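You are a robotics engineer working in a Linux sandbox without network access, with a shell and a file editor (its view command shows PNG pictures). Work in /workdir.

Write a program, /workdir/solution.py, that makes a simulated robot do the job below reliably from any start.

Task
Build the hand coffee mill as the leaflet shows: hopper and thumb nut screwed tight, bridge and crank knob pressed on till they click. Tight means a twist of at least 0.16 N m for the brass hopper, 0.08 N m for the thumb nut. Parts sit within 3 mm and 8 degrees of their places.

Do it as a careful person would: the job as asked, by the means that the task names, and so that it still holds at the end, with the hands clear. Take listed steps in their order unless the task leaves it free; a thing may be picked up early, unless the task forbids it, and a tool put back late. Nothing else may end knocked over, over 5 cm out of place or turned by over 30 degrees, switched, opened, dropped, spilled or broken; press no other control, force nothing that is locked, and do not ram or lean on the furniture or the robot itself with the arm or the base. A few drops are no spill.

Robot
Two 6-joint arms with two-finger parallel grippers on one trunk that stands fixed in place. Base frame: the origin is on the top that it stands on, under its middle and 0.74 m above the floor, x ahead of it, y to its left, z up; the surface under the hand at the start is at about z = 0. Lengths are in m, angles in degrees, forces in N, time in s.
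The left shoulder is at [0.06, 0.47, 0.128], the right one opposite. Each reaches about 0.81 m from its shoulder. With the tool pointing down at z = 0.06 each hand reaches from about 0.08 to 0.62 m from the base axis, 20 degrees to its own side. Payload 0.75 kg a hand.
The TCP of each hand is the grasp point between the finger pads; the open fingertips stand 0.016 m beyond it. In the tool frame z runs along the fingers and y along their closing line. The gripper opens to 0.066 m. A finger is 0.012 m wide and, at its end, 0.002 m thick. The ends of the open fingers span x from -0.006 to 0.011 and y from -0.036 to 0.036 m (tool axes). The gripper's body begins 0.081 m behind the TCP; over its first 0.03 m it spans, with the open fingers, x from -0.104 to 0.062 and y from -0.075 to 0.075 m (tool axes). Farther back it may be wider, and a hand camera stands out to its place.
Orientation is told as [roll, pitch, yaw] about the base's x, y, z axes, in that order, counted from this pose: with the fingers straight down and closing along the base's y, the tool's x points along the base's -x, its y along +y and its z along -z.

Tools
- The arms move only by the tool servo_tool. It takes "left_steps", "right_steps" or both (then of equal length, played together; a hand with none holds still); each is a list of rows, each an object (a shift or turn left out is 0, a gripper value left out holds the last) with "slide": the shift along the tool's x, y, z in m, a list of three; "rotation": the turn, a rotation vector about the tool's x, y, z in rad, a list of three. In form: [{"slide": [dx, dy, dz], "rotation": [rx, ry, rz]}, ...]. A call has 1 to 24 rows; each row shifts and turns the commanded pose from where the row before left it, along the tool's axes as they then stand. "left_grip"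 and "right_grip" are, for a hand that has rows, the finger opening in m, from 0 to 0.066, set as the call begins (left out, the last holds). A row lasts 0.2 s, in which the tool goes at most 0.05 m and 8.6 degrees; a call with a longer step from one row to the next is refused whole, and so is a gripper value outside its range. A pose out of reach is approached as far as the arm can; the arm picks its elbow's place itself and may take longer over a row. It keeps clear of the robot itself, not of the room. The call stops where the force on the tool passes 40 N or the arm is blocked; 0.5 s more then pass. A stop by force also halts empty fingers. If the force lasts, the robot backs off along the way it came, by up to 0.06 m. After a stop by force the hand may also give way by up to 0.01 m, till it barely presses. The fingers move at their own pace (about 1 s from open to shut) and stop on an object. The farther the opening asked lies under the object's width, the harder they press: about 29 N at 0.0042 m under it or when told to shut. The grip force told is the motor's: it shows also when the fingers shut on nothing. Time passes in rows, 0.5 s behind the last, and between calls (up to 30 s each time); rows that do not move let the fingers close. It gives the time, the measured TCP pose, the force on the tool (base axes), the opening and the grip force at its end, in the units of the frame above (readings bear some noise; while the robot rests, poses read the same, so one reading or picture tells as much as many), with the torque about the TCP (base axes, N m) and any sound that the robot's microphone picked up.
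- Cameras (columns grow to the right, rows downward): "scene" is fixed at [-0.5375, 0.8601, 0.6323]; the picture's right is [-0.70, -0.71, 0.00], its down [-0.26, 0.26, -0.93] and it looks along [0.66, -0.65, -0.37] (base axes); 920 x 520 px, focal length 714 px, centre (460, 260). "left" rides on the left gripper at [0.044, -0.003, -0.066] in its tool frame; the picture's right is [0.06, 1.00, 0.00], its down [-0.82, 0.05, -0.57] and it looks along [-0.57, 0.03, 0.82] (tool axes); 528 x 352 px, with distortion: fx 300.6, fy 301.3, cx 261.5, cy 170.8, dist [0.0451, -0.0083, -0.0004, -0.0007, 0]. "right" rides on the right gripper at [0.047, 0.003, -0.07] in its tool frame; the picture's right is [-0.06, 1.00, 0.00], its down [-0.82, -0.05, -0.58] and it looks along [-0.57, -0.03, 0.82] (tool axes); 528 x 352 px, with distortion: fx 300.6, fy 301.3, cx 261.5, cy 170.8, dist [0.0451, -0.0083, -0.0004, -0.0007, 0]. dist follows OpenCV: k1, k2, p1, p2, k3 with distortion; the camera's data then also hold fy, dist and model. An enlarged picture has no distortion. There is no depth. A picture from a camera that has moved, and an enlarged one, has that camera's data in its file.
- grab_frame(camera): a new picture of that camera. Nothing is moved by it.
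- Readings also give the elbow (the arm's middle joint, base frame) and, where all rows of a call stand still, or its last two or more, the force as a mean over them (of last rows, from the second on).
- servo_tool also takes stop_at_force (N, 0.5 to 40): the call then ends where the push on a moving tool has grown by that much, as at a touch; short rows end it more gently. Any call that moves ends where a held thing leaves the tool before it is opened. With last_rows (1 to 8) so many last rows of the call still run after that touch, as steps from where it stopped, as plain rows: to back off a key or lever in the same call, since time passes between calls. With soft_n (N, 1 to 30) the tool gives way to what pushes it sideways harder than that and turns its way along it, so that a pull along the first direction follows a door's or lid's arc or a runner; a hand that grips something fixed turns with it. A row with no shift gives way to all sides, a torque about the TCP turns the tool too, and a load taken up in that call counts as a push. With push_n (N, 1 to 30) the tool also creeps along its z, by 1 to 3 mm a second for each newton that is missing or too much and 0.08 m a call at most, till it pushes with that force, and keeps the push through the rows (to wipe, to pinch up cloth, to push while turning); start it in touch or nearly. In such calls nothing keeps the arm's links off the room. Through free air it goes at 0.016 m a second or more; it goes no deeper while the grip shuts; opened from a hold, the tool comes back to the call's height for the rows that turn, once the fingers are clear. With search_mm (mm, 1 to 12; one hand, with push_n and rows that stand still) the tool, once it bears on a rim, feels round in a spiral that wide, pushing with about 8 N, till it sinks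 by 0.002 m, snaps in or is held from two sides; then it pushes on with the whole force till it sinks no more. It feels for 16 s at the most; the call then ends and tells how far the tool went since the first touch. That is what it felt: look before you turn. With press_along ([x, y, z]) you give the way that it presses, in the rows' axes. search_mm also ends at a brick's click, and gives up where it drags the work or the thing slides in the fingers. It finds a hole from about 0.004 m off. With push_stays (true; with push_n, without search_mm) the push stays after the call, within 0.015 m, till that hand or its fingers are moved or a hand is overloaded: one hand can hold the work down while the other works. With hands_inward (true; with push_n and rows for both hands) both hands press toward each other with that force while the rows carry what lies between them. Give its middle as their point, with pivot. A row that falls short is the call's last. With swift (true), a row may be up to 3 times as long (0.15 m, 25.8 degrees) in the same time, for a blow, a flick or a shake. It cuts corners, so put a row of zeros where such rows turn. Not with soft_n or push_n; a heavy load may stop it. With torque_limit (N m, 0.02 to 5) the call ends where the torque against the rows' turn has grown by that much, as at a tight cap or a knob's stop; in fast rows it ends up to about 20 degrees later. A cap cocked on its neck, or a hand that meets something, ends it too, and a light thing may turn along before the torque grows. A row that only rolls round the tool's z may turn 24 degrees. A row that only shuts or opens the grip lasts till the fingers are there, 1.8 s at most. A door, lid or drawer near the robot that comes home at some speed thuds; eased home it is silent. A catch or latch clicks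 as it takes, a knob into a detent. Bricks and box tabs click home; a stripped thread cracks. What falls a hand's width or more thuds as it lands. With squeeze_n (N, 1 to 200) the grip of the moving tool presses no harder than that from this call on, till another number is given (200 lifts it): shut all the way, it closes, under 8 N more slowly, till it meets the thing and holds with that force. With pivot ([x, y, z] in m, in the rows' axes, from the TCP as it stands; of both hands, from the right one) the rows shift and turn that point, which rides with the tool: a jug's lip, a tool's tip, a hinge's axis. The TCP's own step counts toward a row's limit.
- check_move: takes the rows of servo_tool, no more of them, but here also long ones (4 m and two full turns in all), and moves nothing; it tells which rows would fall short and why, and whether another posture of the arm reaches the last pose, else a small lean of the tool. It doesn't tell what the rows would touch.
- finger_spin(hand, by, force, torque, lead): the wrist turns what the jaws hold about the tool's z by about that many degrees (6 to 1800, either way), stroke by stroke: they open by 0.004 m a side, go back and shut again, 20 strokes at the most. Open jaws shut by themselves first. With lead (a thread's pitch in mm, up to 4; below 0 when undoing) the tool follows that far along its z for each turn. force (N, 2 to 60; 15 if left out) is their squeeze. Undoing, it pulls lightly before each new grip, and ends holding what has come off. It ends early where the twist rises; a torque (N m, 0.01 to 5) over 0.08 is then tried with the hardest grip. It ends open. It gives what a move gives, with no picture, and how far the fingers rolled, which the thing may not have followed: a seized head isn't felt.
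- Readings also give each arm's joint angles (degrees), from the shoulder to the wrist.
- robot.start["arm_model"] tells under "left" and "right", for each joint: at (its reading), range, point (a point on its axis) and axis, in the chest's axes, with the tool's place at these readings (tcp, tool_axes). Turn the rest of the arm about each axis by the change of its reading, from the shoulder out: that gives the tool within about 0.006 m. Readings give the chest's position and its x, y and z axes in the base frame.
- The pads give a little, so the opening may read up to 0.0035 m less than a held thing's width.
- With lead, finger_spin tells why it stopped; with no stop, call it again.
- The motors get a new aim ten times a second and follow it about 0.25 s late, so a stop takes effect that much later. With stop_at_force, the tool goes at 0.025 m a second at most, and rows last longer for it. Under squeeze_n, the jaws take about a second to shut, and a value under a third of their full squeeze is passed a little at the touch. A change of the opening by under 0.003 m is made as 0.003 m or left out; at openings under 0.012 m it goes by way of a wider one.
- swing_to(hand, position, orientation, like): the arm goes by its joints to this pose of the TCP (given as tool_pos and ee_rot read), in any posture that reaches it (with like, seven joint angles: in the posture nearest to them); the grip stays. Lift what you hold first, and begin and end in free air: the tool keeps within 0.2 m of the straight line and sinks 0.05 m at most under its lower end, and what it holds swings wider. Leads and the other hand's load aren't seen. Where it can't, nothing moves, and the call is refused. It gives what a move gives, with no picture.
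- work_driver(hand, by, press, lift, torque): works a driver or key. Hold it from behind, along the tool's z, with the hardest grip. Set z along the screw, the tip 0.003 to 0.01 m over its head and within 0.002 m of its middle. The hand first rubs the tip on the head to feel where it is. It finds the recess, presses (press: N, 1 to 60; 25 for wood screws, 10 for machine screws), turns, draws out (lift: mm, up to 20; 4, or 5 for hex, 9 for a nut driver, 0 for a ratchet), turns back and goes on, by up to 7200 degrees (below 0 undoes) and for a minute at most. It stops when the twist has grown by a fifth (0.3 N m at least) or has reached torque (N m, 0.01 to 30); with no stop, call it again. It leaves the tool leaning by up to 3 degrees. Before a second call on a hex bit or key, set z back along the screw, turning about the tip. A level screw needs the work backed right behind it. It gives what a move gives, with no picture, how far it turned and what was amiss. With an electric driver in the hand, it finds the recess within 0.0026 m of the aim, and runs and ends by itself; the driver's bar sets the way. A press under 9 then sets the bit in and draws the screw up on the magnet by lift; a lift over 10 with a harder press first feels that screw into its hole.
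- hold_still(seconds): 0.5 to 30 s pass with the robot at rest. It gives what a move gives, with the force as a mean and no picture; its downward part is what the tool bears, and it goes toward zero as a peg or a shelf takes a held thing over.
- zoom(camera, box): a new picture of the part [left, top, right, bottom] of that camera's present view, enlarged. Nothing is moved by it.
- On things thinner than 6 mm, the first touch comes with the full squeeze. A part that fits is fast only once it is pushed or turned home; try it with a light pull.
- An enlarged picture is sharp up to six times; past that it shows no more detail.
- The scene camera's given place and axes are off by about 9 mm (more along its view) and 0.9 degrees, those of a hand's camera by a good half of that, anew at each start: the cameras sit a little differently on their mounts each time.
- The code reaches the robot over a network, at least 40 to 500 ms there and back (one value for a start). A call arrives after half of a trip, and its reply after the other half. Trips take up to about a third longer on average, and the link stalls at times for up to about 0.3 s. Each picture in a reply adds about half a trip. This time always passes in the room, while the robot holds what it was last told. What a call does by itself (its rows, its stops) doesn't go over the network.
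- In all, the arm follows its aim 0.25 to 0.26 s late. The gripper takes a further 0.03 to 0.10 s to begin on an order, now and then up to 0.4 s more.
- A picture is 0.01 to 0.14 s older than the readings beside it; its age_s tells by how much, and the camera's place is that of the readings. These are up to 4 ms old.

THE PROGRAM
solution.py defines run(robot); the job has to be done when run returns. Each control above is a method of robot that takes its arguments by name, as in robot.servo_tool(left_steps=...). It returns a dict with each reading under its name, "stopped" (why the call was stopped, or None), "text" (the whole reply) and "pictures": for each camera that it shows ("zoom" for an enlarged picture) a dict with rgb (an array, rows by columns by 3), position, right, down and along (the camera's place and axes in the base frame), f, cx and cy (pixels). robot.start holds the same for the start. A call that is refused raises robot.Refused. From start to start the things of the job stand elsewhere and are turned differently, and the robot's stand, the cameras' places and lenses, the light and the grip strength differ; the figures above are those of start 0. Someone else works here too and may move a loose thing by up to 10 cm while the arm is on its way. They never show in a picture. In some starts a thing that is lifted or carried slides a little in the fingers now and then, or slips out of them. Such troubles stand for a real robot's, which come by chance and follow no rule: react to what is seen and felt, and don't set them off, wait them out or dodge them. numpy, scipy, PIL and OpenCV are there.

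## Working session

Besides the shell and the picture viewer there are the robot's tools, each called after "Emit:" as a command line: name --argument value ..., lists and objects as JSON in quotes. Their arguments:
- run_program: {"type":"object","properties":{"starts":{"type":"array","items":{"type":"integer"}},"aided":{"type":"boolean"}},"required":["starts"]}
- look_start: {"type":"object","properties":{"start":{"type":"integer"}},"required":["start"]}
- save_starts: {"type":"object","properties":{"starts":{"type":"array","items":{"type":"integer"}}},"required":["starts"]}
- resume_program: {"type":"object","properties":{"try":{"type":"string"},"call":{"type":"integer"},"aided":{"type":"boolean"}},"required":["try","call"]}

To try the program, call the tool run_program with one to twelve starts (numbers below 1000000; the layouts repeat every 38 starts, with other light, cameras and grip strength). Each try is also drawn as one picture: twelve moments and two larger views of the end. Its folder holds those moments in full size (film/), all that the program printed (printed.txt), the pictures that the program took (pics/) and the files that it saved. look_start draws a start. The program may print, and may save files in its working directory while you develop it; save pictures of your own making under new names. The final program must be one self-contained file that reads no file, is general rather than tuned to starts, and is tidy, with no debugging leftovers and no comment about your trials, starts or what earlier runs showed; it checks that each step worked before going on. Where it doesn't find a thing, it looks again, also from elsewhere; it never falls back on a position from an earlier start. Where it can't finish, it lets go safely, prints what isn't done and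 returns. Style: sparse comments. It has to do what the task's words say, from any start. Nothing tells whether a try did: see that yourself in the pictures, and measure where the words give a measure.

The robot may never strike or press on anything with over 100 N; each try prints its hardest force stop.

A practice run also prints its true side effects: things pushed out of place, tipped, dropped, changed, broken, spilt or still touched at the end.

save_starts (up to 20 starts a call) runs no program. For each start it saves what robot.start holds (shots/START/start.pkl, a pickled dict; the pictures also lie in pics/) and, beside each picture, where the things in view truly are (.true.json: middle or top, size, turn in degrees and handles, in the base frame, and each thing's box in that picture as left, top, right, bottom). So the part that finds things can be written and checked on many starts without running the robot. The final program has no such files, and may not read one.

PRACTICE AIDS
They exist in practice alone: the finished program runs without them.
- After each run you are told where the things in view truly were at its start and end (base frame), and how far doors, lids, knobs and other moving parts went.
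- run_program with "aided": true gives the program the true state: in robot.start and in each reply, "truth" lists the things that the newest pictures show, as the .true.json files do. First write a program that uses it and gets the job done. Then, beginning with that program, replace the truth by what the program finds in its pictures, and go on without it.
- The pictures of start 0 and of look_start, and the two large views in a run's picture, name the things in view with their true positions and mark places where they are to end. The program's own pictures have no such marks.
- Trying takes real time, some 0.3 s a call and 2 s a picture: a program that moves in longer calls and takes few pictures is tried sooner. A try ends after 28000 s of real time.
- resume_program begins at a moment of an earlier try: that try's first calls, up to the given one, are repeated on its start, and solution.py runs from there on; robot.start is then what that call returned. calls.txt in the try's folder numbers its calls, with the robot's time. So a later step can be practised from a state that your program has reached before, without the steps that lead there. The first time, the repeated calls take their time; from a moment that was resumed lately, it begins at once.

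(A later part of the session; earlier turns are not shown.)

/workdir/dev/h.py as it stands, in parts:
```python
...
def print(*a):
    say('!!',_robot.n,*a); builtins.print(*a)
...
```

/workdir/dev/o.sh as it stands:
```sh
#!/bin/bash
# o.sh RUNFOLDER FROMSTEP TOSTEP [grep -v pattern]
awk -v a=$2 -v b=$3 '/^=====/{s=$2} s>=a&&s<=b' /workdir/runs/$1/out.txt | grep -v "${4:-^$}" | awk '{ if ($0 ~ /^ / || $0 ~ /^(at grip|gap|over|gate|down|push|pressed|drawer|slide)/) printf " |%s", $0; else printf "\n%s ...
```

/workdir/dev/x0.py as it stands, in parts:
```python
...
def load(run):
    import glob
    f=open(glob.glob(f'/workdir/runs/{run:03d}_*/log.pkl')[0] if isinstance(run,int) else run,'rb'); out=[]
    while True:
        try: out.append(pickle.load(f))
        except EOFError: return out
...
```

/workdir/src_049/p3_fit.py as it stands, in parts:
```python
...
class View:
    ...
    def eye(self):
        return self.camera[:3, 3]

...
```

```bash
cd /workdir && cat src/p9_mill.py
```

```text
# ---------------------------------------------------------------- building the mill

SITE = pose((0.195, 0, 0), EZ * 90 * DEG)
TOP = 0.1885
HIGH = 0.18
PIN = 0.078
INWARD = -98 * DEG
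TIPS = np.array([0.004, 0, TIP])
NUDGES = [(x * MM, y * MM, 0) for x, y in ((0, 0), (0, 0), (1.3, 0), (-1.3, 0), (0, 1.3), (0, -1.3), (0, 0))]
TWISTS = [(0, 0, a * DEG) for a in (0, 20, -20, 10, -10, 30, -30)]
FORCES = np.array([7, 14, 21, 26])
ROCKS = (0 * EX, EX, EY, -EX, -EY)
SCREW_PUSH = 2.5


def flattened(T):
    return pose(T[:3, 3] * (1, 1, 0), EZ * heading(T[:3, 0]))


def between(A, B, count):
    return [nudged(A, gap_to(A, B) * share) for share in np.linspace(0, 1, count + 1)[1:]]


class Mill(Handler):
    fresh = None  # the part that has been let go on the mill and is not yet known to be home
    drawer_forces = (1, 2.5)

    def part(self, kind):
        return next((part for part in self.built if part.kind is kind), None)

    def axis(self, z):
        """A pose on the mill's axis; high up it follows the spindle, which leans a little."""
        spindle = self.part(SPINDLE)
        aside = spindle.T[:2, 2] * np.interp(z, (0.15, 0.172, TOP), (0, 0.092, TOP - 0.08)) if spindle else (0, 0)
        return self.case.T @ pose((*aside, z))

    def upright_at(self, arm, z, x=0.0):
        """The hand, facing as it does, with its fingertips at a height on the axis."""
        return pose(self.axis(z)[:3, 3] + TIP * EZ, hand_turn(heading(-arm.tool()[:3, 0]))) @ pose(-x * EX)

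    def tips_height(self, arm):
        return apply(inv(self.case.T) @ arm.tool(), TIPS)[2]

    def set_on(self, kind, T):
        self.fresh = Thing(kind, T)
        self.built.append(self.fresh)

    def release(self, arm, more=0.009):
        self.set_on(arm.held.kind, inv(self.case.T) @ arm.tool() @ arm.held.T)
        self.let_go(arm, more)

    def disown(self, why):
        """The newest part is not where it belongs, so it counts as loose again."""
        part, self.fresh = self.built.pop(), None
        self.loose.insert(0, Thing(part.kind, self.case.T @ part.T))
        raise Trouble('the %s %s' % (part.kind.name, why))

    def note_fall(self, thing):
        """A part that slipped right over its place may well have fallen into it."""
        T, goal = inv(self.case.T) @ thing.T, self.pin(0) if thing.kind is KNOB and self.part(CRANK) else self.axis(0)
        if thing.kind is not CASE and norm((thing.T - goal)[:2, 3]) < 5 * MM and T[2, 3] < (0.215 if self.part(SPINDLE) else 0.11):
            self.set_on(thing.kind, T)
        else:
            super().note_fall(thing)

    # ------------------------------------------------------------ looking at the mill

    def see_mill(self, arm, reach=0.008):
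        """Corrects the mill's pose for this posture of the arm, if enough of it shows; finds it again if it has moved."""
        firm = [(part.kind.shape, part.T) for part in self.built if part.kind not in (SPINDLE, CRANK, NUT, KNOB) and part is not self.fresh]
        view = arm.look(self.axis(0.06)[:3, 3], 0.19)
        prior = stiffness((4 * MM, 4 * MM, 1.5 * MM), (0.3 * DEG, 0.3 * DEG, 3 * DEG))
        fit = match(view, Group([(CASE.shape, np.eye(4))] + firm), flattened(self.case.T), prior, reach)
        note('mill', view, fit, self.case.T)  #D
        if fit.count < 70:
            return
        if fit.score < 0.35 or norm(gap_to(fit.T, self.case.T)[:2]) > 0.8 * reach:
            if arm.held:
                self.park(arm)
            self.sight_case(self.other(arm) if arm.held else arm)
            raise Trouble('the mill was not where it had been')
        self.case.T = fit.T

    def see_part(self, arm, part, starts, prior, reach, middle, size, depths=None):
        view = arm.look(apply(self.case.T @ part.T, middle), size)
        others = [(thing.kind.shape, thing.T) for thing, own in zip(self.mill(), [None] + self.built) if own is not part]
        fit = max((match(view, part.kind.shape, self.case.T @ start, prior, reach, others, depths) for start in starts),
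                  key=lambda fit: fit.score * min(fit.count, 40))
        note(part.kind.name, view, fit, self.case.T @ part.T, 'built')  #D
        return fit.score * (fit.count > 15), inv(self.case.T) @ fit.T

    def see_spindle(self, arm):
        spindle = self.part(SPINDLE)
        prior = stiffness((3 * MM, 3 * MM, 0.5 * MM), (1.5 * DEG, 1.5 * DEG, DEG))
        score, T = self.see_part(arm, spindle, [spindle.T], prior, 0.006, (0, 0, 0.115), 0.06)
        if score > 0.3:
            turn = rot(turn_between(EZ, apply(T, SPINDLE.height * EZ) - 0.08 * EZ))
            spindle.T = pose(0.08 * EZ, turn) @ pose(-0.0205 * EZ)

    def see_crank(self, arm, spread=8):
        crank = self.part(CRANK)
        yaws = heading(crank.T[:3, 0]) + np.arange(-spread, spread + 1, 4 if spread < 10 else 6) * DEG
        starts = [pose(crank.T[:3, 3], EZ * yaw) @ pose(turn=EY * droop * DEG) for yaw in yaws for droop in (1, 7)]
        prior = stiffness((1.5 * MM, 1.5 * MM, MM), (3 * DEG, 3 * DEG, 10 * DEG))
        score, T = self.see_part(arm, crank, starts, prior, 0.003, (0.04, 0, 0.008), 0.13 + 0.001 * spread)
        if score > 0.35:
            crank.T = T
        return score > 0.35

    def view_crank(self, arm):
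        for turn, lean, spread in ((0, 15, 36), (35, 10, 60), (-35, 10, 180)):
            self.visit(arm, apply(self.case.T, (0.025, 0, 0.17)), 0.18, turn, lean)
            self.see_mill(arm)
            if self.see_crank(arm, spread):
                return
        raise Trouble('the crank is not to be seen on the mill')

    def seen_above(self, arm, seat):
        """How far above its seat the newest part is seen; it is given up if it is not on the axis."""
        part = self.fresh
        heights = [part.T[2, 3], seat, seat + 0.005]
        for turn in (0, 40):
            self.visit(arm, self.axis(heights[0] + part.kind.height / 2)[:3, 3], 0.19, turn, 8)
            self.see_mill(arm)
            starts = [pose(z * EZ, EZ * heading(part.T[:3, 0])) for z in heights]
            score, T = self.see_part(arm, part, starts, stiffness(3 * MM, 3 * DEG), 0.004, part.kind.middle, part.kind.size + 0.02)
            if score > 0.35 and norm(T[:2, 3]) < 3.5 * MM and T[2, 3] > seat - 3 * MM and tilt_of(T) < 8 * DEG:
                part.T = T
                return T[2, 3] - seat
        self.disown('is not in its seat')

    # ------------------------------------------------------------ the case and the drawer

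    def place_case(self):
        """Brings the case, which is too heavy to lift, to where both hands reach over it."""
        for _ in range(12):
            if self.at_site():
                views = ((0, 5, 0.22), (60, 0, 0.22), (-60, 0, 0.22), (-105, 12, 0.24))
                self.face_front([self.sight_case(arm, *view) for arm in self.arms[::-1] for view in views])
                if self.at_site(1.3):
                    return
            for thing in [thing for thing in self.loose if 0.08 < thing.middle[0] < 0.5 and abs(thing.middle[1]) < 0.095]:
                self.rearrange(self.locate(thing.kind, thing))
            self.slide_case(min(self.arms, key=lambda arm: norm(self.case.middle - arm.shoulder)))
        raise Trouble('the case will not go to its place')

    def at_site(self, slack=1.0):
        off = gap_to(self.case.T, SITE) / slack
        return norm(off[:2]) < 0.014 and abs(off[5]) < 8 * DEG

    def next_stands(self):
        """Where to drag the case, best first. The fingers only turn it while it slides along x, so that may take several legs."""
        here = flattened(self.case.T)
        needed = gap_to(here, SITE)[5]
        space = Space(self.clutter([self.case]) + [board.solids[0] for board in self.boards])
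        rim = np.vstack([Shape().loop(oblong(half, half, z), 10).points for half, z in ((62, 5), (56, 30), (56, 60))] + [CASE.shape.corners[:8]])

        def turn_within(dx):
            return min(8 * abs(dx), 70 * DEG)

        def stand(place, share):
            most = turn_within(place[0] - here[0, 3])
            return pose((*place, 0), EZ * (heading(here[:3, 0]) + share * np.clip(needed, -most, most)))

        def cost(T):
            room = np.array([space.distances(apply(step, rim)).min() for step in between(here, T, 8)])
            off = gap_to(T, SITE)
            rest = abs(off[5]) - 0.8 * turn_within(off[0])
            legs = (norm(off[:2]) > MM) + (rest > 5 * DEG) * 2 + max(rest, 0) / (100 * DEG)
            tight = np.maximum(0.003 - room, 0).mean() / MM - 20 * min(room[4:].min(), 0.012)
            return legs + tight + 3 * abs(T[1, 3] - here[1, 3]) + 2 * abs(off[1]) + abs(T[0, 3] - here[0, 3])

        places = product((0.195, 0.24, 0.29, 0.335), np.arange(-0.06, 0.05, 0.012))
        places = [place for place in places if abs(place[0] - here[0, 3]) > 0.035] + [SITE[:2, 3]] * (norm(gap_to(here, SITE)[:2]) > 0.01)
        return sorted((min((stand(place, share) for place in places), key=cost) for share in (1, 0.5, 0)), key=cost)

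    def slide_case(self, arm):
        def usable(arm, held):
            postures, path = [arm.solve(self.case.T @ inv(held))], between(self.case.T, goal, 6)
            for T in path:
                postures.append(arm.solve(T @ inv(held), postures[-1]) if arm.room(postures[-1]) > 0 else None)
            travel = unit(gap_to(self.case.T, goal)[:3])
            return strain(arm, *postures) + 15 * abs((path[2] @ inv(held))[:3, 0] @ travel)

        self.sight_case(arm)
        for goal in self.next_stands():
            grip = self.plan_grip(arm, self.case, UPRIGHT + (25,), usable)
            if grip:
                break
        if not grip or not self.close_on(arm, self.case, grip):
            return
        held, first = arm.held.T, self.case.T
        goal = goal @ pose(turn=EZ * np.clip(gap_to(first, goal)[5] / 4, -3 * DEG, 3 * DEG))
        try:
            for _ in range(2):
                off = gap_to(flattened(arm.tool() @ held), goal)
                say('slide', off / U)  #D
                if norm(off[:2]) > 5 * MM:
                    arm.move(shifted(goal, EZ * (arm.tool() @ held)[2, 3]) @ inv(held), 0.06,
                             force=7 * EZ + 2 * unit(off[:3]) * min(norm(off[:3]) / 0.015, 1))
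        finally:
            last = flattened(arm.tool() @ held)
            self.case.T = last @ pose(turn=EZ * gap_to(last, first)[5] * 0.45)
            self.calibration.new_stand(self.case.T)
        self.let_go(arm, OPEN)
        self.rise(arm, 0.04)
        self.sight_case(arm)
        say('  slid', gap_to(last, self.case.T) / U)  #D

    def drawer_at(self, out, up=0.0, aside=0.0, yaw=0.0):
        return self.case.T @ pose(np.array([aside, 38 - out, 14 + up]) * MM, EZ * yaw * DEG) @ pose(-0.045 * EY)

    def pusher(self, out, z=0.024):
        """The left hand with its fingers behind the drawer's knob."""
        return self.case.T @ pose((0, -0.0782 - out, z + TIP), hand_turn(90 * DEG))

    def face_opening(self):
        if not self.at_site(1.8):
            self.place_case()
        self.park(self.right)
        self.go(self.left, self.left.solve(self.pusher(0.06, 0.085)), OPEN)
        self.see_mill(self.left)

    def slide_drawer(self):
        """One rear corner goes in first; then the drawer is moved over against that side and straightened."""
        def usable(arm, held):
            if abs(held[1, 3]) > 0.01 or abs(held[1, 0]) < 0.7:
                return np.inf
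            return self.plan_put(arm, held, self.drawer_at(108, 3), 0.07, turns=[0])[0] + 20 * (held[0, 1] > 0)

        def move(*where, push=0.0):
            arm.move(self.drawer_at(*where) @ inv(arm.held.T), 0.03, force=self.case.T[:3, 1] * push)
            say('drawer', where, gap_to(self.drawer_at(*where), arm.tool() @ arm.held.T) / U)  #D
            return (inv(self.drawer_at(*where)) @ arm.tool() @ arm.held.T)[1, 3] > -0.009

        self.face_opening()
        arm = self.fetch(DRAWER, usable)
        self.go(arm, arm.solve(self.drawer_at(112, 12) @ inv(arm.held.T)))
        for _ in range(3):
            self.see_held(arm)
            arm.settle(self.drawer_at(106, 2.5, -4, 8) @ inv(arm.held.T))
            way_in = ((100, 2, -4, 8), (97, 0, -4, 8), (88.5, 0, -4, 8), (88.5, 0, 1.5, 8), (86.5, 0, 1.5, 3), (80, 0, 1, 0), (66,), (46,))
            if all(move(*where) or where[0] < 70 and move(*where, push=1.5) for where in way_in):
                self.release(arm, OPEN)
                return self.rise(arm, 0.05)
            move(112, 3)
        raise Trouble('the drawer does not go into its opening')

    def push_drawer(self):
        arm, drawer = self.left, self.fresh
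        self.face_opening()
        arm.move(self.pusher(0.07), 0.06, 0)
        arm.settle(self.pusher(0.065), MM, 2)
        arm.move(self.pusher(0.002), 0.04, learn=False)
        inward = self.case.T[:3, 1]
        for force in self.drawer_forces:
            arm.move(self.pusher(-0.001), 0.03, force=inward * force)
            out = (self.pusher(0) - arm.tool())[:3, 3] @ inward
            say('drawer out', force, out / MM)  #D
            if out < 1.2 * MM:
                break
        arm.move(self.pusher(out + 0.02), 0.05, learn=False)
        self.rise(arm, 0.07)
        drawer.T = pose((0, -0.0065, 0.014))
        self.visit(arm, apply(self.case.T, (0, -0.05, 0.035)), 0.2, -105, 12)
        self.see_mill(arm, 0.014)
        starts = [shifted(drawer.T, -EY * out) for out in (0, 0.004, 0.01, 0.02)]
        score, T = self.see_part(arm, drawer, starts, stiffness((MM, 5 * MM, MM), DEG), 0.003, (0, -0.055, 0.02), 0.09)
        marks = opening_marks(arm.look(self.case.middle, 0.2), self.case.T)
        say('  opening', np.array(marks))  #D
        if marks and marks[0] > 0.6:
            drawer.T = pose((0, -0.11, 0))
            self.disown('is not in the case')
        if score > 0.35 and T[1, 3] < -0.009:
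            self.drawer_forces = (3, self.drawer_forces[1] + 1.5)
            raise Trouble('the drawer is not shut')

    def fit_drawer(self):
        if not self.fresh:
            self.slide_drawer()
        self.push_drawer()

    # ------------------------------------------------------------ the parts on the axis

    def lower(self, kind, gates, bottom, target=None, look=None, first=None, leans=UPRIGHT, turns=ALL_ROUND):
        """Fetches a part and lowers it through the heights at which it has to find a hole or a shaft."""
        target = target or self.axis
        on_spindle = self.part(SPINDLE) is not None
        start = max(gates[0][0], TOP if on_spindle else 0.092) + 0.012
        ahead = 0.9 * kind.radius + 0.002 if gates[0][0] > HIGH else 0.0

        def plan(arm, held):
            if kind is CRANK and held[0, 0] > -0.5:
                return np.inf, None
            return self.plan_put(arm, held, target(bottom), start - bottom, ahead, turns, [self.case])

        def hand(z, x=0.0, y=0.0, twist=0.0):
            return target(z) @ pose((x, y, 0), EZ * (turn + twist)) @ inv(arm.held.T)
< truncated lines 301-320 >
...   self.go(arm, arm.solve(stand_off()))
        arm.settle(stand_off(), 2 * MM, 1)
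        look_again(True)
        arm.move(hand(start - 0.005), 0.04)
        for gate, tries in gates:
            depth = (10 if kind is KNOB else 4 if tries is TWISTS else 1.6) * MM
            for count, nudge in enumerate(tries):
                if count and not any(nudge):
                    arm.move(hand(start if gate > HIGH else gate + 0.006), 0.04, learn=False)
                    if gate > HIGH:
                        arm.move(stand_off(), 0.04)
                    look_again(gate > HIGH)
                elif count:
                    arm.move(hand(gate + 0.004, *tries[count - 1]), 0.04, learn=False)
                free = gate == gates[0][0]
                arm.move(hand(gate + 0.003, *nudge), 0.04, learn=free)
                if free:
                    arm.settle(hand(gate + 0.003, *nudge))
                say('over', gate, gap_to(hand(gate), arm.tool()) / U)  #D
                arm.move(hand(gate - 0.006, *nudge), 0.03, learn=False)
                if -depth < height() - gate < -1.6 * MM:
                    arm.move(hand(gate - depth - 0.004, *nudge), 0.03, learn=False)
                say('gate', gate, count, (height() - gate) / MM)  #D
                if height() < gate - depth:
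                    break
            else:
                if gate - bottom > 0.005:
                    raise Trouble('the %s does not go on' % kind.name)
        for z in np.linspace(gate - 0.006, bottom - MM, int((gate - bottom) / 0.025) + 2)[1:]:
            arm.move(hand(z), 0.04, learn=False)
            say('down', z, (height() - z) / MM)  #D
            if height() > z + 0.005:
                break
        return arm, hand, height

    def drive(self, arm, at, above, home, forces):
        """Pushes down, harder whenever it sticks, till it has been pushed firmly and is home."""
        for force in forces:
            for _ in range(12):
                before = above()
                try:
                    arm.move(at(before - 0.003), 0.02, force=-EZ * force)
                except Overload:
                    say('push', force, above() / MM, 99)  #D
                    return
                say('push', force, above() / MM, arm.force, arm.clicked or '')  #D
                if above() < -0.008 or force > 20 and home():
                    return
                if before - above() < 1.2 * MM:
                    break
            if arm.force > 27:
                return

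    def come_over(self, arm, z, gap):
        """Brings the empty hand, from wherever it is, to a height on the axis."""
        if norm((arm.tool() - self.axis(0))[:2, 3]) > 0.012:
            self.make_way(arm)
            over = pose(self.axis(0.205 + TIP)[:3, 3], hand_turn(heading(self.case.middle - arm.shoulder)))
            self.go(arm, arm.solve(over), max(gap, 0.02))
            self.see_mill(arm)
            arm.settle(self.upright_at(arm, 0.2, 0.004))
        arm.move(self.upright_at(arm, z, 0.004), 0.05, learn=False)

    def press(self, arm, seat, top, gap, forces=FORCES):
        """Presses the newest part with the fingertips, `top` above its foot, and gives how far above its seat it stays."""
        def above():
            return self.tips_height(arm) - top - seat

        def home():
            return arm.clicked if part.kind is BRIDGE else above() < MM + 0.02 * gap

        def at(by):
            return self.upright_at(arm, seat + top + by, 0.004) @ pose(TIPS, rock * 0.6 * MM / gap) @ pose(-TIPS)

        part = self.fresh
        self.come_over(arm, part.T[2, 3] + top + 0.009, gap)
        for count, rock in enumerate(ROCKS[:len(forces) + 1]):
            clear = at(part.T[2, 3] - seat + 0.006)
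            arm.move(clear, 0.05, gap)
            arm.settle(clear, 0.7 * MM, 3)
            self.drive(arm, at, above, home, forces * (1 + 0.05 * count))
            result = above()
            say('pressed', part.kind.name, result / MM)  #D
            part.T = pose(EZ * (seat + max(result, 0)), EZ * heading(part.T[:3, 0]))
            if home():
                break
        self.rise(arm, 0.02)
        return result

    def press_home(self, seat, top, gap, forces=FORCES):
        """Presses till the newest part is felt or seen at its seat."""
        part, arm = self.fresh, self.arm_for(self.fresh.kind)
        if abs(self.press(arm, seat, top, gap, forces)) > 1.3 * MM + 0.02 * gap:
            above = self.seen_above(arm, seat)
            if above > 4 * MM and part.kind is CRANK:
                self.disown('has not found the flats of the spindle')
            if above > 1.6 * MM:
                raise Trouble('the %s is not right down' % part.kind.name)
        if part.kind is BRIDGE and not arm.clicked:
            raise Trouble('the bridge has not clicked')
        part.T[2, 3] = seat

    def stack(self, kind, gates, seat, gap, drop=0.0):
        if not self.fresh:
            self.release(self.lower(kind, [(gate, NUDGES) for gate in gates], seat + drop)[0])
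        self.press_home(seat, kind.height, gap)

    def fit_spindle(self):
        """The fingers keep it straight, and slide along it till the palm takes over the push."""
        arm, seat, palm = self.left, 0.0595, 0.032

        def above():
            return self.tips_height(arm) - palm - seat

        def at(by):
            foot = self.axis(0.08)[:3, 3]
            return pose(foot, rock * 0.8 * DEG) @ pose(-foot) @ hand(seat + by - slide)

        if not self.fresh:
            _, hand, height = self.lower(SPINDLE, [(0.084, NUDGES)], 0.079, leans=FORWARD)
            slide = above() + seat - height()
            for count, rock in enumerate(ROCKS):
                self.drive(arm, at, above, lambda: above() < 3 * MM, FORCES * (1 + 0.05 * count))
                if above() < 0.01:
                    break
            self.release(arm, 0.006)
            self.fresh.T[2, 3] = seat + max(above(), 0)
        self.press_home(seat, palm, 0.013)

    def tighten(self, arm, posture, friction, aim, step):
        """Turns on in short steps till the twist beyond the joint's friction passes `aim`, and gives the most that it came to."""
        to, most = arm.q[5], 0.0
        for _ in range(25):
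            if arm.twist - friction > 0.7 * aim:
                most = max(most, arm.mean_twist() - friction)
                say('  mean', most)  #D
            to -= arm.sign * step * DEG
            if most > aim or abs(to) > 172 * DEG or norm((arm.tool() - arm.tool(posture))[:2, 3]) > 6 * MM:
                break
            arm.roll(to, SCREW_PUSH, posture)
            say('  twist', arm.q[5] / DEG, arm.twist, arm.gap / MM, (arm.tool() - arm.tool(posture))[:3, 3] / MM, arm.force)  #D
        return most

    def screw(self, arm, rest, home, pitch, tips, opening, limit, aim, step):
        """Turns the newest part clockwise stroke by stroke with the last joint. True once it is tight."""
        idle = []
        self.come_over(arm, rest + tips, opening)
        for stroke in range(int((rest - home) / pitch * 1.125) + 5):
            z = max(rest - stroke * pitch / 1.125, home) + tips
            self.let_go(arm, opening - arm.gap)
            arm.settle(self.upright_at(arm, z), 0.8 * MM, 3)
            arm.roll(arm.sign * 160 * DEG)
            idle.append(abs(arm.twist))
            arm.settle(self.upright_at(arm, z), 0.8 * MM, 3)
            arm.grip(0)
            if arm.gap < 2 * self.fresh.kind.radius - 4 * MM:
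                break
            posture, friction = arm.q, np.clip(np.median(idle), 0.08, 0.14)
            stopped = arm.roll(-arm.sign * 160 * DEG, SCREW_PUSH, torque_limit=limit)
            say('stroke', stroke, stopped, arm.q[5] / DEG, arm.twist, 'idle', idle[-1], arm.gap / MM, gap_to(self.upright_at(arm, z), arm.tool())[:3] / MM)  #D
            if (stopped or arm.twist - friction > 0.7 * aim) and self.tighten(arm, posture, friction, aim, step) > 0.8 * aim:
                return True
        return False

    def fit_hopper(self):
        arm = self.left
        if not self.fresh:
            self.lower(HOPPER, [(0.09, NUDGES)], 0.086)
            self.release(arm, OPEN)
        tight = self.screw(arm, 0.086, 0.08, 3 * MM, 0.03, OPEN, 0.2, 0.27, 1)
        self.let_go(arm, OPEN)
        self.rise(arm, 0.02)
        if self.seen_above(arm, 0.08) > 1.8 * MM or not tight:
            raise Trouble('the hopper is not screwed down')
        self.fresh.T = pose(0.08 * EZ)

    def fit_crank(self):
        if not self.fresh:
            self.release(self.lower(CRANK, [(TOP, NUDGES), (0.178, TWISTS)], 0.169, turns=[0])[0])
            self.rise(self.right, 0.03)
        self.press_home(0.169, 0.008, 0.013, FORCES[:3])

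    def fork(self, angle, out):
        """The left hand lying level, with a finger at each side of the crank's pin."""
        place = apply(self.case.T, level(angle) * PIN + 0.181 * EZ) - out * level(INWARD)
        return pose(place, hand_turn(INWARD, 80 * DEG)) @ pose(0.003 * EX, EZ * np.pi)

    def hold_crank(self):
        arm, crank = self.left, self.part(CRANK)
        self.view_crank(arm)
        angle = heading(crank.T[:3, 0])
        self.go(arm, arm.solve(self.fork(angle, 0.047)), 0.03)
        arm.settle(self.fork(angle, 0.04), MM, 2)
        arm.move(self.fork(angle, 0.007), 0.04)
        arm.grip(0.014)
        arm.busy = True
        for share in np.linspace(1, 0, int(abs(angle) / (15 * DEG)) + 2)[1:]:
            arm.move(self.fork(angle * share, 0.007), 0.04, learn=False)
        crank.T = pose(turn=-angle * EZ) @ crank.T

    def fit_nut(self):
        """The spindle would turn along, so the left hand holds the crank meanwhile."""
        arm = self.right
        if self.fresh:
            self.hold_crank()
        else:
            self.lower(NUT, [(TOP, NUDGES)], 0.184, first=self.hold_crank)
            self.release(arm)
        tight = self.screw(arm, 0.184, 0.1785, MM, 0.004, 0.034, 0.15, 0.14, 4)
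        arm.roll(arm.q[5] + arm.sign * 17.5 * DEG, 1)
        self.let_go(arm, 0.011)
        self.press_home(0.1785, NUT.height, 0.008, FORCES[:1] - 2)
        self.back_off(self.left)
        if not tight:
            raise Trouble('the thumb nut is not tight')

    def pin(self, z):
        return self.case.T @ self.part(CRANK).T @ pose((PIN, 0, z - 0.169))

    def see_knob(self, arm, depths=None):
        knob = self.fresh
        starts = [pose(turn=EZ * yaw * DEG) @ knob.T for yaw in (0, 15, -15)]
        score, T = self.see_part(arm, knob, starts, stiffness(4 * MM, 3 * DEG), 0.014, KNOB.middle, 0.085, depths)
        if score > 0.45:
            knob.T = T
        return score > 0.45

    def click_knob(self):
        """Pressing from above would lever the crank, so the left hand pinches knob and crank together. It also lines them up."""
        arm, knob = self.left, self.fresh

        def pinch(out):
            turn = hand_turn(INWARD, 88 * DEG) @ rot(-EZ * 90 * DEG)
            return pose(apply(self.case.T @ knob.T, 0.0115 * EZ), turn) @ pose((-0.003, 0, -0.006 - out))

        for again in range(3):
            knob.T = pose((*knob.T[:2, 3], 0.178))
            self.visit(arm, apply(self.case.T, (0.04, 0, 0.18)), 0.18, 0, 15)
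            self.see_mill(arm)
            seen = self.see_knob(arm)
            astray = heading(knob.T[:3, 3]) * seen
            say('astray', astray / DEG)  #D
            if again and abs(astray) < 4 * DEG:
                return
            self.go(arm, arm.solve(pinch(0.045)), OPEN)
            if not (self.see_knob(arm, (1,)) or seen or arm.clicked):
                knob.T[2, 3] = 0
                self.disown('is not on its pin')
            arm.settle(pinch(0.03), MM, 2)
            arm.move(pinch(0), 0.04)
            arm.settle(pinch(0), 0.7 * MM, 3)
            arm.grip(0)
            arm.grip(None)
            say('pinch', arm.gap / MM, arm.clicked)  #D
            if abs(astray) > 2 * DEG:
                knob.T = pose(turn=-astray * EZ) @ knob.T
                arm.settle(pinch(0), 1.3 * MM, 3)
                say('lined', gap_to(pinch(0), arm.tool())[:3] / MM, arm.force)  #D
            self.let_go(arm, OPEN)
            self.back_off(arm)
            if not arm.clicked:
                raise Trouble('the knob has not clicked')

    def fit_knob(self):
        """The pin is far for the right arm, which therefore only puts the knob within reach of the left."""
        arm = self.left
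        if not self.fresh:
            self.view_crank(arm)
            self.lower(KNOB, [(0.195, NUDGES)], 0.178, self.pin, self.see_crank)
            self.release(arm)
            arm.move(arm.tool() @ pose(-0.03 * EZ), 0.05, learn=False)
        self.click_knob()

    def clear_hands(self):
        for arm in self.arms:
            if arm.held:
                self.lay_down(arm)
            self.park(arm)

    def steps(self):
        return [('finding the case', self.calibrate),
                ('finding the parts', self.survey),
                ('placing the case', self.place_case),
                ('the drawer', self.fit_drawer),
                ('the lower bearing', lambda: self.stack(BEARING, [0.08], 0.076, 0.013)),
                ('the spindle', self.fit_spindle),
                ('the cone burr', lambda: self.stack(CONE, [TOP], 0.086, 0.011, 0.008)),
                ('the ring burr', lambda: self.stack(RING, [0.09], 0.08, 0.041)),
                ('the hopper', self.fit_hopper),
                ('the bridge', lambda: self.stack(BRIDGE, [TOP - 0.003, 0.142], 0.136, 0.05, 0.0015)),
                ('the upper bearing', lambda: self.stack(BEARING, [TOP], 0.146, 0.013, 0.004)),
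                ('the lid', lambda: self.stack(LID, [TOP - 0.0056], 0.15, 0.02)),
                ('the spacer', lambda: self.stack(SPACER, [TOP], 0.161, 0.011)),
                ('the crank', self.fit_crank),
                ('the thumb nut', self.fit_nut),
                ('the crank knob', self.fit_knob),
                ('clearing the hands', self.clear_hands)]

    def attempt(self, step):
        """Tries a step a few times, with the hands freed in between."""
        for _ in range(6):
            if went_well(step):
                self.fresh, self.purposes, self.tried, self.vain_searches = None, {}, [], 0
                return True
            for arm in self.arms:
                went_well(self.back_off, arm)
        return False


def went_well(action, *arguments):
    try:
        action(*arguments)
    except Exception as trouble:
        print('Trouble: %s.' % trouble)
        if not isinstance(trouble, Trouble): say(traceback.format_exc())  #D
        return False
    return True


def run(robot):
    mill = Mill(robot)
    steps = mill.steps()
    for number, (_, step) in enumerate(steps):
        if not mill.attempt(step):
            print('Not done: %s.' % ', '.join(name for name, _ in steps[number:-1]))
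            mill.attempt(mill.clear_hands)
            return
    print('The mill is built.')
```

```bash
cd /workdir && W=300 dev/o.sh 051_start161 14 14 "^grip|^try" | head -90
```

```text
===== 14 the thumb nut call 736 t 2269 | see#738 thumb nut 0.61 | nut end 0.95 -0.150 | see#740 thumb nut 0.73 | nut end 0.94 -0.140
examined thumb nut 0.73 0.26 2 thumb nut [395.1 -218.2 17.9] 0.39
grip thumb nut 0.42 (0.00 0.036 [38.8 20.1 97.8 -2.0 58.5 -6.0]) | see#742 thumb nut 0.71 69 [0.11 -0.20 1.27 -0.22 0.14 -0.02] |at grip [-0.56 -0.09 0.32] |gap 23.1 | held#752 thumb nut 0.67 65 [1.8 1.2 -0.7 0.5 -1.8 0] | see#755 mill 0.61 457 [2.0 1.3 -0.7 0.0 -0.3 1.0] | built#756 crank 0.73 156 
stroke 0 False 160.1 0.110 idle 0.100 22.8 [0.35 0.09 -0.41]
stroke 1 False 160.1 0.149 idle 0.121 22.8 [1.3 -3.0 -1.9]
stroke 2 False 160.0 0.119 idle 0.146 23.1 [1.2 -1.0 -2.8]
stroke 3 False 160.1 0.109 idle 0.104 23.0 [1.5 -3.0 0.3]
stroke 4 False 160.2 0.131 idle 0.123 22.8 [1.5 -1.6 -0.2]
stroke 5 False 159.5 0.111 idle 0.078 22.5 [1.6 -2.3 0.5]
stroke 6 False 159.9 0.104 idle 0.129 22.8 [1.3 -1.1 -0.2]
stroke 7 True -142.1 -0.142 idle 0.113 23.1 [0.34 -0.11 0.29] | twist -137.9 0.185 23.1 [-1.4 -6.1 1.4] 28.7
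stroke 8 True 6.4 -0.105 idle 0.043 22.7 [2.6 -1.5 1.2] | twist 10.5 0.195 22.7 [0.7 -8.9 2.6] 28.0 |push 5.0 -0.61 12.2 |push 5.0 -13.0 12.5 |pressed thumb nut -13.0 | see#903 mill 0.150 460 [-2.2 5.8 -1.2 0.1 0.0 0.5] | see#905 case 0.44 393 [16.8 -20.9 -1.2 0.2 0 -20.5] | see#907 case 0.43 408 | 
!! 907 Trouble: the mill was not where it had been. | see#914 mill 0.64 469 [-0.1 1.4 1.0 0 0.1 0.0] | built#915 crank 0.76 109 [0.0 -0.6 -0.2 1.7 0.4 5.7] | see#924 mill 0.54 209 [-0.49 -1.30 -0.01 0.05 0.07 -0.35]
stroke 0 False 159.8 0.063 idle 0.091 22.8 [-0.67 -0.31 -0.55]
stroke 1 True -135.8 -0.131 idle 0.124 22.8 [-4.1 -0.1 -0.4] | twist -132.4 0.227 22.8 [-4.6 -5.2 4.1] 26.5 | mean 0.085
stroke 2 True -76.6 -0.128 idle 0.108 22.5 [-2.7 1.3 -0.4] | twist -72.7 0.187 22.7 [-3.6 -5.7 3.6] 26.8
stroke 3 False 159.7 0.104 idle 0.119 22.5 [0.17 -0.90 0.66]
stroke 4 True -51.8 -0.135 idle 0.126 22.5 [0.9 -1.4 1.5] | twist -47.9 0.135 22.5 [-0.1 -7.8 5.0] 25.2
stroke 5 True -16.5 -0.101 idle 0.061 22.7 [0.64 0.16 1.03] | twist -12.3 0.144 22.7 [-2.3 -8.7 7.4] 25.6
stroke 6 True -141.9 -0.100 idle 0.128 23.0 [-1.16 -0.09 0.91] | twist -137.7 0.134 23.0 [-3.4 -6.4 10.1] 21.9
stroke 7 False 159.9 0.111 idle 0.104 23.1 [-0.19 -0.39 -0.64]
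stroke 8 True -24.2 -0.148 idle 0.117 20.4 [0.9 -6.5 0]
stroke 9 True -70.2 -0.118 idle 0.104 22.5 [1.5 -0.8 -0.1] | twist -66.1 0.141 22.5 [0 -7.8 8.2] 23.5
stroke 10 False 160.3 0.095 idle 0.121 20.2 [-1.2 -0.8 -11.1] |push 5.0 -0.32 6.2 |push 5.0 -0.35 7.1 |pressed thumb nut -0.35
!! 1064 Trouble: the thumb nut is not tight. | see#1072 mill 0.63 425 [0.12 0.07 -0.01 0.03 -0.14 0.46] | built#1073 crank 0.43 102 [-0.8 -0.5 0.2 -7.8 2.5 24.0] | see#1083 mill 0.57 307 [-0.6 -1.3 0.1 0.1 0 -0.4]
stroke 0 True -25.2 -0.124 idle 0.098 22.8 [0.49 1.12 -0.17] | twist -21.2 0.119 22.7 [-3.5 -10.4 10.0] 21.5 | see#1117 mill 0.180 278 [-3.5 1.8 -0.5 -0.2 0 -0.7] | see#1119 case 0.44 395 [-1.27 -0.45 -1.15 -0.15 -0.09 0.76] | see#1121 case 0.36 416 | see#1123 case 0.39 20 | see#1125 case 0.45 456 |
!! 1125 Trouble: the mill was not where it had been. | see#1132 mill 0.62 459 [0.97 1.10 -0.12 0.28 -0.03 0.11] | built#1133 crank 0.38 118 [-1.3 -0.6 0.1 0.8 -1.2 36.8] | see#1144 mill 0.42 336 [-0.20 -0.83 0.50 -0.20 -0.00 0.09]
stroke 0 True -29.1 -0.117 idle 0.27 20.2 [-6.5 3.9 -5.1] | twist -24.0 0.071 20.2 [-2.0 -13.5 16.4] 22.6
stroke 1 False 160.0 0.130 idle 0.147 19.5 [5.1 -7.8 -21.5]
stroke 2 False 159.3 0.140 idle 0.119 0.00 [9.8 -10.3 -0.2]
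stroke 3 True -132.4 -0.123 idle 0.116 22.3 [7.4 -4.0 1.7] | twist -127.0 0.091 22.1 [-21.1 -14.8 32.9] 14.0 |push 5.0 -2.05 12.6 |push 5.0 -9.0 11.6 |pressed thumb nut -9.0 | see#1223 mill 0.41 453 [4.7 -7.6 -0.7 0 -0.1 -0.3] | see#1225 case 0.46 403 [4.7 -7.7 -0.3 -0.1 -0.2 -6.7] | see#1227 case 0
!! 1227 Trouble: the mill was not where it had been. | see#1234 mill 0.53 437 [0.23 1.24 0.10 0.14 -0.07 0.02] | built#1235 crank 0.33 105 [0.2 -0.7 0.1 -0.2 0.7 31.8] | see#1237 mill 0.51 441 [-0.54 -0.17 -0.18 -0.10 0.06 0.20] | built#1238 crank 0.41 128 [-3.7 -1.8 0.3 2.3 -5.0 -62.3] | see#1251 m
!! 1285 Trouble: the thumb nut is not in its seat. | see#1291 thumb nut 0.32 | nut end -0.33 0.050
examined thumb nut 0.236
try thumb nut 0.31 [107.3 -54.4 16.4] | see#1302 thumb nut 0.200 | nut end 0.72 -0.81
examined thumb nut 0.149
try thumb nut 0.54 [69.0 -51.0 17.9] | see#1311 thumb nut 0.52 | nut end 0.41 -0.27 | see#1313 thumb nut 0.47 | nut end 0.120 -0.73 | nut end 0.200 -0.53
examined thumb nut 0.32
try thumb nut 0.32 [109.4 -51.2 17.4] | see#1318 thumb nut 0.190 | nut end 0.97 0.95
examined thumb nut 0.132
!! 1418 Trouble: the thumb nut is not to be found.
TRUE case [220.0 -31.0] y69 t0 z0..90 | drawer [16.0 -7.0] y68 t0 z14..54 | bearing [-71.0 -17.0] y86 t135 z75..97 | burr [0.00 0.00] y-46 t0 z80..106 | hopper [0.00 0.00] y90 t0 z80..142
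!! 1420 Not done from the thumb nut
```

```bash
cd /workdir && W=300 dev/o.sh 051_start156 14 14 "^grip|^try" | head -90; cat dev/calls.py
```

```text
===== 14 the thumb nut call 744 t 2466 | see#746 thumb nut 0.82 | nut end 0.85 -0.080
examined thumb nut 0.82 0 1 thumb nut [451.6 -181.5 15.4] 1.13
grip thumb nut 0.47 (0.00 0.036 [34.9 31.0 78.3 3.6 69.8 4.1]) | see#748 thumb nut 0.71 70 [-0.1 0.5 -2.1 -0.2 -0.2 0.0] |at grip [0.18 0.36 0.51] |gap 22.8 | held#757 thumb nut 0.72 62 [-1.14 -0.48 1.05 -0.96 0.75 0.01] | see#760 mill 0.68 456 [-1.03 1.12 -1.17 0.06 0.04 -0.28] | built#761 crank 0.
stroke 0 False 160.3 0.116 idle 0.115 22.7 [-1.11 -1.17 0.35]
stroke 1 False 160.2 0.113 idle 0.093 22.4 [-0.8 -1.7 -0.1]
stroke 2 False 160.5 0.080 idle 0.103 22.9 [-0.72 -0.69 -0.60]
stroke 3 False 159.8 0.126 idle 0.105 23.0 [-0.44 -0.09 -0.90]
stroke 4 False 160.0 0.111 idle 0.064 22.9 [-0.53 -0.60 -0.63]
stroke 5 False 160.1 0.113 idle 0.096 22.4 [-0.53 -0.49 -0.02]
stroke 6 False 159.9 0.056 idle 0.095 22.8 [-0.33 -0.70 -0.13]
stroke 7 True -114.2 -0.109 idle 0.070 22.8 [-1.4 0.4 0] | twist -111.5 0.136 22.7 [-1.5 0.7 3.2] 15.4 | twist -107.3 0.148 22.7 [-1.7 0.7 4.3] 20.0 | twist -103.7 0.149 22.7 [-1.7 0.7 4.8] 20.3 | twist -99.4 0.165 22.8 [-1.7 0.9 5.1] 15.3 | twist -95.5 0.152 22.8 [-1.5 1.2 5.1] 7.1 | twist -91.4 0.
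stroke 8 True -136.1 -0.079 idle 0.079 22.1 [-0.9 -0.6 -3.4] | twist -133.6 0.089 22.1 [-1.8 0.6 4.1] 15.3 | twist -129.7 0.145 22.1 [-1.8 0.9 4.3] 9.3 | twist -125.7 0.106 22.1 [-1.8 1.0 4.3] 8.7 | twist -121.6 0.118 22.1 [-1.9 1.1 4.5] 9.4 | twist -117.8 0.074 22.1 [-1.7 1.2 4.8] 8.1 | twist -113.
!! 959 Trouble: the thumb nut is not in its seat. | see#966 thumb nut 0.83 | nut end 0.79 0.030 | see#968 thumb nut 0.80 | nut end 0.79 0.030
examined thumb nut 0.80 0.28 2 thumb nut [189.5 1.9 203.3] 7.0
grip thumb nut 8.3 (8.0 0.036 [74.9 27.6 47.8 0.1 101.7 -4.8]) | see#970 thumb nut 0.75 70 [-0.49 -0.67 0.56 -0.46 -0.31 0.01] |at grip [-0.75 -0.13 1.12] |gap 23.0 | held#979 thumb nut 0.70 57 [0.07 1.29 -0.23 1.18 -0.24 0.08]
!! 980 Trouble: the right arm stopped in row 6 (right hand): the held thing left the tool.
examined thumb nut 0.017
!! 1092 Trouble: the thumb nut is not to be found.
!! 1188 Trouble: the thumb nut is not to be found.
!! 1189 Trouble: the thumb nut is not to be found.
!! 1190 Trouble: the thumb nut is not to be found.
TRUE case [203.0 -12.0] y92 t0 z0..90 | drawer [19.0 1.0] y92 t0 z14..54 | bearing [1.0 2.0] y165 t4 z92..102 | burr [0.00 0.00] y-96 t0 z80..106 | lid [1.0 -2.0] y-153 t3 z165..179 | crank [24.0 27.0] y53 t2 z185..212 | hopper [0.00 0.00] y-100 t0 z80..142 | bridge [0.00 0.00] y43 t0 z136..150 | nu
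!! 1192 Not done from the thumb nut
import sys,pickle,numpy as np
sys.path.insert(0,'/workdir/dev')
from x0 import load
L=load(f'/workdir/runs/{sys.argv[1]}/log.pkl')
a,b=int(sys.argv[2]),int(sys.argv[3])
for n,name,kw,d in L:
    if a<=n<=b and name not in('note','zoom','grab_frame'):
        s='left' if 'left_steps' in kw or kw.get('hand')=='left' else 'right'
        o={k:v for k,v in kw.items() if 'steps' not in k}
        print(n,s[0],len(kw.get(s+'_steps',[])),o,'p',np.round(np.array(d[s+'_tool_pos'])*1000,1),'r',d[s+'_ee_rot'],'F',d[s+'_ft_force'],'T',d[s+'_torque'],'gap',d[s+'_finger_gap'],d[s+'_gripper_force'],d['stopped'] or '',[l for l in d['text'].split('\n') if 'heard' in l] or '')
```

```bash
cd /workdir && cat > dev/cmds.py <<'EOF'
# commanded (integrated rows) vs measured, for torque stops
import sys,pickle,numpy as np
sys.path.insert(0,'/workdir/dev')
from x0 import load
from scipy.spatial.transform import Rotation as Ro
FD=np.diag([-1.,1,-1])
L=load(f'/workdir/runs/{sys.argv[1]}/log.pkl')
a,b=int(sys.argv[2]),int(sys.argv[3])
np.set_printoptions(suppress=True,linewidth=250)
for n,name,kw,d in L:
    if a<=n<=b and name not in('note','zoom','grab_frame'):
        s=sys.argv[4]
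        if name=='servo_tool' and s+'_steps' not in kw: continue
        rows=kw.get(s+'_steps',[])
        T=np.eye(4)
        for r in rows:
            S=np.eye(4);S[:3,3]=r.get('slide',[0,0,0]);S[:3,:3]=Ro.from_rotvec(r.get('rotation',[0,0,0])).as_matrix();T=T@S
        o={k:v for k,v in kw.items() if 'steps' not in k}
        print(n,name[:4],len(rows),o,'net',np.round(T[:3,3]*1000,1),np.round(np.degrees(Ro.from_matrix(T[:3,:3]).as_rotvec()),1),'p',np.round(np.array(d[s+'_tool_pos'])*1000,1),'q',d[s+'_joint angles'],'F',d[s+'_ft_force'],'Tz',d[s+'_torque'][2],d[s+'_finger_gap'],(d['stopped'] or '')[:60])
EOF
python3 dev/cmds.py 051_start161 858 892 right
```

```text
858 serv 1 {'right_grip': 0.0339} net [0. 0. 0.] [0. 0. 0.] p [193.5  12.  197.9] q [75.5, 27.0, 0.0, 57.4, -2.4, 92.1, 159.8] F [1.5, 3.7, 0.8] Tz -0.02 0.0337 
859 serv 4 {} net [ 1.2 -1.3 -0.1] [0.4 0.3 0. ] p [191.9  12.  197. ] q [75.5, 27.0, 0.0, 57.7, -2.0, 91.9, 160.0] F [-1.7, -7.3, -4.7] Tz 0.05 0.0337 
860 serv 24 {} net [-0.4 -0.1  0.5] [ -0.2  -0.1 167.8] p [192.   12.2 196.9] q [75.5, 26.9, 0.0, 57.8, -2.1, 91.8, -31.8] F [-2.0, -5.6, -3.4] Tz -0.09 0.0337 
861 serv 20 {} net [ 0.1  0.  -0. ] [  -0.1   -0.  -128. ] p [191.9  12.  196.2] q [75.5, 26.9, 0.0, 58.0, -2.1, 91.6, -160.3] F [0.4, 5.8, 2.2] Tz -0.12 0.0337 
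862 serv 4 {} net [ 0.6 -0.3 -0.7] [ 0.2  0.2 -0.1] p [191.9  11.7 196.3] q [75.5, 26.9, 0.0, 58.0, -2.1, 91.7, -160.3] F [-0.1, -3.7, -2.8] Tz -0.09 0.0337 
863 serv 4 {} net [ 0.2 -0.  -0.2] [0. 0. 0.] p [192.3  13.  197.9] q [75.5, 26.9, 0.0, 57.6, -2.1, 91.6, -160.4] F [0.9, 3.7, 1.2] Tz 0.0 0.0337 
864 serv 1 {'right_grip': 0.0} net [0. 0. 0.] [0. 0. 0.] p [192.6  12.3 198.3] q [75.5, 26.9, 0.0, 57.6, -2.2, 91.8, -160.4] F [0.0, -5.6, -0.5] Tz 0.04 0.0231 
865 serv 24 {'torque_limit': 0.15} net [-1.5  0.9  2.1] [   0.4   -0.4 -172.2] p [192.3  12.5 198.1] q [75.5, 26.8, 0.0, 57.9, -2.1, 91.5, -142.1] F [-0.4, 0.0, 1.1] Tz -0.14 0.0231 stopped in row 3 (right hand): the torque grew by the amount
866 serv 5 {} net [ -7.3  11.3 -22.3] [0.8 0.8 5.5] p [191.4   6.2 199.7] q [75.4, 25.1, 0.0, 60.2, -2.1, 90.8, -137.9] F [7.0, 27.5, -4.4] Tz 0.19 0.0231 
867 serv 4 {} net [-2.8  3.8 -4. ] [0.4 0.4 0. ] p [192.2   0.5 203.8] q [75.2, 23.6, 0.0, 61.9, -2.1, 90.1, -137.6] F [6.4, 25.4, -2.8] Tz 0.14 0.0231 
868 serv 1 {'right_grip': 0.034} net [0. 0. 0.] [0. 0. 0.] p [190.3  -4.8 215.6] q [75.0, 22.1, 0.0, 62.0, -1.6, 91.1, -137.6] F [1.3, 4.8, -1.8] Tz 0.05 0.0342 
869 serv 8 {} net [ 3.9 -5.2  1.9] [-0.1 -0.1  0.6] p [191.5  -2.1 220. ] q [75.0, 22.6, 0.0, 60.3, -1.7, 92.0, -136.9] F [-1.7, -3.1, -1.8] Tz -0.04 0.0342 
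870 serv 8 {} net [  6.6 -11.7  22.3] [-1.1 -0.7 -0.8] p [193.5  13.5 198.1] q [75.4, 27.3, 0.0, 57.0, -2.1, 92.1, -137.1] F [-0.6, -5.3, -2.8] Tz 0.05 0.0342 
871 serv 4 {} net [-0.7 -0.1 -0.6] [ 0.1  0.  -0.1] p [193.1  13.6 199.2] q [75.5, 27.2, 0.0, 56.9, -2.1, 92.2, -137.4] F [-2.4, -10.9, -5.6] Tz 0.03 0.0342 
872 serv 7 {} net [ 1.3 -0.  -1.5] [ -0.1   0.  -23. ] p [193.5  14.9 203.3] q [75.5, 27.2, 0.0, 56.2, -2.2, 92.3, -160.0] F [-0.9, -2.5, -0.9] Tz -0.04 0.0342 
873 serv 5 {} net [-1.6 -0.4  1.4] [ 0.1 -0.   0.2] p [192.9  13.2 198.7] q [75.5, 27.0, 0.0, 57.3, -2.2, 91.8, -159.9] F [-1.5, -5.8, -3.6] Tz 0.04 0.0342 
874 serv 4 {} net [-0.3 -0.   0. ] [ 0. -0. -0.] p [192.7  13.  198.9] q [75.5, 27.0, 0.0, 57.3, -2.2, 91.9, -159.9] F [0.3, 3.3, 0.2] Tz 0.03 0.0342 
875 serv 4 {} net [-0.2 -0.1  0.1] [ 0. -0. -0.] p [192.8  13.3 199.1] q [75.5, 27.0, 0.0, 57.3, -2.2, 91.8, -159.9] F [-0.5, -0.2, -1.2] Tz 0.03 0.0342 
876 serv 1 {'right_grip': 0.0} net [0. 0. 0.] [0. 0. 0.] p [194.4  11.8 199.5] q [75.4, 27.0, 0.0, 57.2, -2.3, 92.2, -159.9] F [-2.9, -14.3, -2.8] Tz 0.05 0.0231 
877 serv 24 {'torque_limit': 0.15} net [-1.1  2.6  1.6] [   0.7   -0.6 -175.5] p [194.7  11.1 198.9] q [75.3, 27.0, 0.0, 57.3, -2.3, 92.3, 6.5] F [-0.4, -1.4, 0.0] Tz -0.11 0.0227 stopped in row 23 (right hand): the torque grew by the amoun
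878 serv 5 {} net [ 13.2  -4.3 -22.5] [-0.6 -1.4  5.4] p [195.5   2.9 202.1] q [74.8, 25.0, 0.0, 60.0, -1.9, 91.5, 10.6] F [8.2, 26.5, -4.0] Tz 0.2 0.0227 
879 serv 4 {} net [ 5.9 -5.  -5.3] [-0.3 -0.3  0.4] p [207.4  -9.4 209.4] q [73.1, 22.9, 0.0, 61.8, -2.1, 91.5, 10.7] F [9.3, 22.4, -2.6] Tz 0.1 0.0227 
880 serv 1 {'right_grip': 0.034} net [0. 0. 0.] [0. 0. 0.] p [198.4 -10.4 219.4] q [73.9, 21.6, 0.0, 62.0, -1.6, 91.8, 10.7] F [2.7, 7.8, 0.6] Tz 0.02 0.0337 
881 serv 9 {} net [-7.1  7.4  4.2] [-0.  -0.1  1. ] p [191.6  -3.7 221.2] q [75.0, 22.4, 0.0, 60.4, -1.7, 92.2, 12.7] F [-1.0, -6.8, -4.1] Tz 0.03 0.0337 
882 serv 8 {} net [-13.    7.6  23.4] [ 0.5  1.2 -1. ] p [193.9  14.1 208.4] q [75.4, 26.7, 0.0, 56.0, -2.2, 92.5, 12.4] F [0.6, 3.3, 11.3] Tz -0.21 0.034 
883 serv 6 {} net [ 3.1  1.2 10.4] [ 0.   1.2 -0.3] p [193.6  13.9 208.5] q [75.4, 26.1, 0.0, 57.0, -2.1, 91.5, 12.4] F [1.9, 7.1, 18.6] Tz -0.1 0.0339 
884 serv 24 {} net [ -2.4  -1.  -10.4] [   2.5   -0.5 -172.3] p [185.8  14.9 200.9] q [76.1, 26.4, 0.0, 57.9, -1.6, 91.1, -159.9] F [-4.1, -13.2, -6.8] Tz -0.09 0.0336 
885 serv 2 {} net [0. 0. 0.] [0. 0. 0.] p [185.9  15.  201. ] q [76.1, 26.4, 0.0, 57.9, -1.6, 91.1, -159.9] F [-4.4, -12.9, -5.5] Tz -0.11 0.0336 
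886 serv 5 {} net [-2.9 -0.6 10.3] [-0.5 -1.6 -0.5] p [185.5  15.7 197.7] q [76.1, 26.9, 0.0, 57.7, -1.4, 91.3, -160.8] F [0.1, 3.3, 4.8] Tz -0.04 0.0335 
887 serv 5 {} net [0.7 2.8 0. ] [-0.2 -0.   0.3] p [185.2  15.7 196.9] q [76.1, 26.7, 0.0, 58.1, -1.4, 91.0, -160.8] F [0.8, 10.8, 10.2] Tz 0.07 0.0332 
888 serv 5 {} net [0.4 2.6 0.1] [-0.2 -0.1  0.3] p [185.3  15.7 196.8] q [76.1, 26.9, 0.0, 57.8, -1.4, 91.2, -160.7] F [-0.5, 8.4, 9.6] Tz -0.05 0.033 
889 serv 1 {'right_grip': 0.0} net [0. 0. 0.] [0. 0. 0.] p [193.2  12.  192.8] q [75.3, 26.9, 0.0, 58.6, -1.9, 91.0, -160.7] F [1.4, 5.5, 4.5] Tz -0.02 0.0 
890 serv 7 {} net [-0.6  4.   6.5] [ -0.1  -0.4 -17.5] p [194.8   9.8 186. ] q [75.1, 26.9, 0.0, 59.9, -2.0, 90.4, -173.5] F [-2.7, -4.1, 0.0] Tz -0.65 0.0 
891 serv 4 {} net [-0.9  2.   5. ] [-0.3 -0.6  5.1] p [194.9   9.9 184.9] q [75.1, 26.9, 0.0, 60.0, -2.0, 90.2, -170.7] F [-1.7, -2.0, 3.3] Tz 0.11 0.0 
892 serv 1 {'right_grip': 0.011} net [0. 0. 0.] [0. 0. 0.] p [188.6  11.9 185. ] q [75.7, 26.9, 0.0, 60.0, -1.6, 90.1, -170.7] F [-1.4, 5.2, 6.8] Tz 0.04 0.0104 
```

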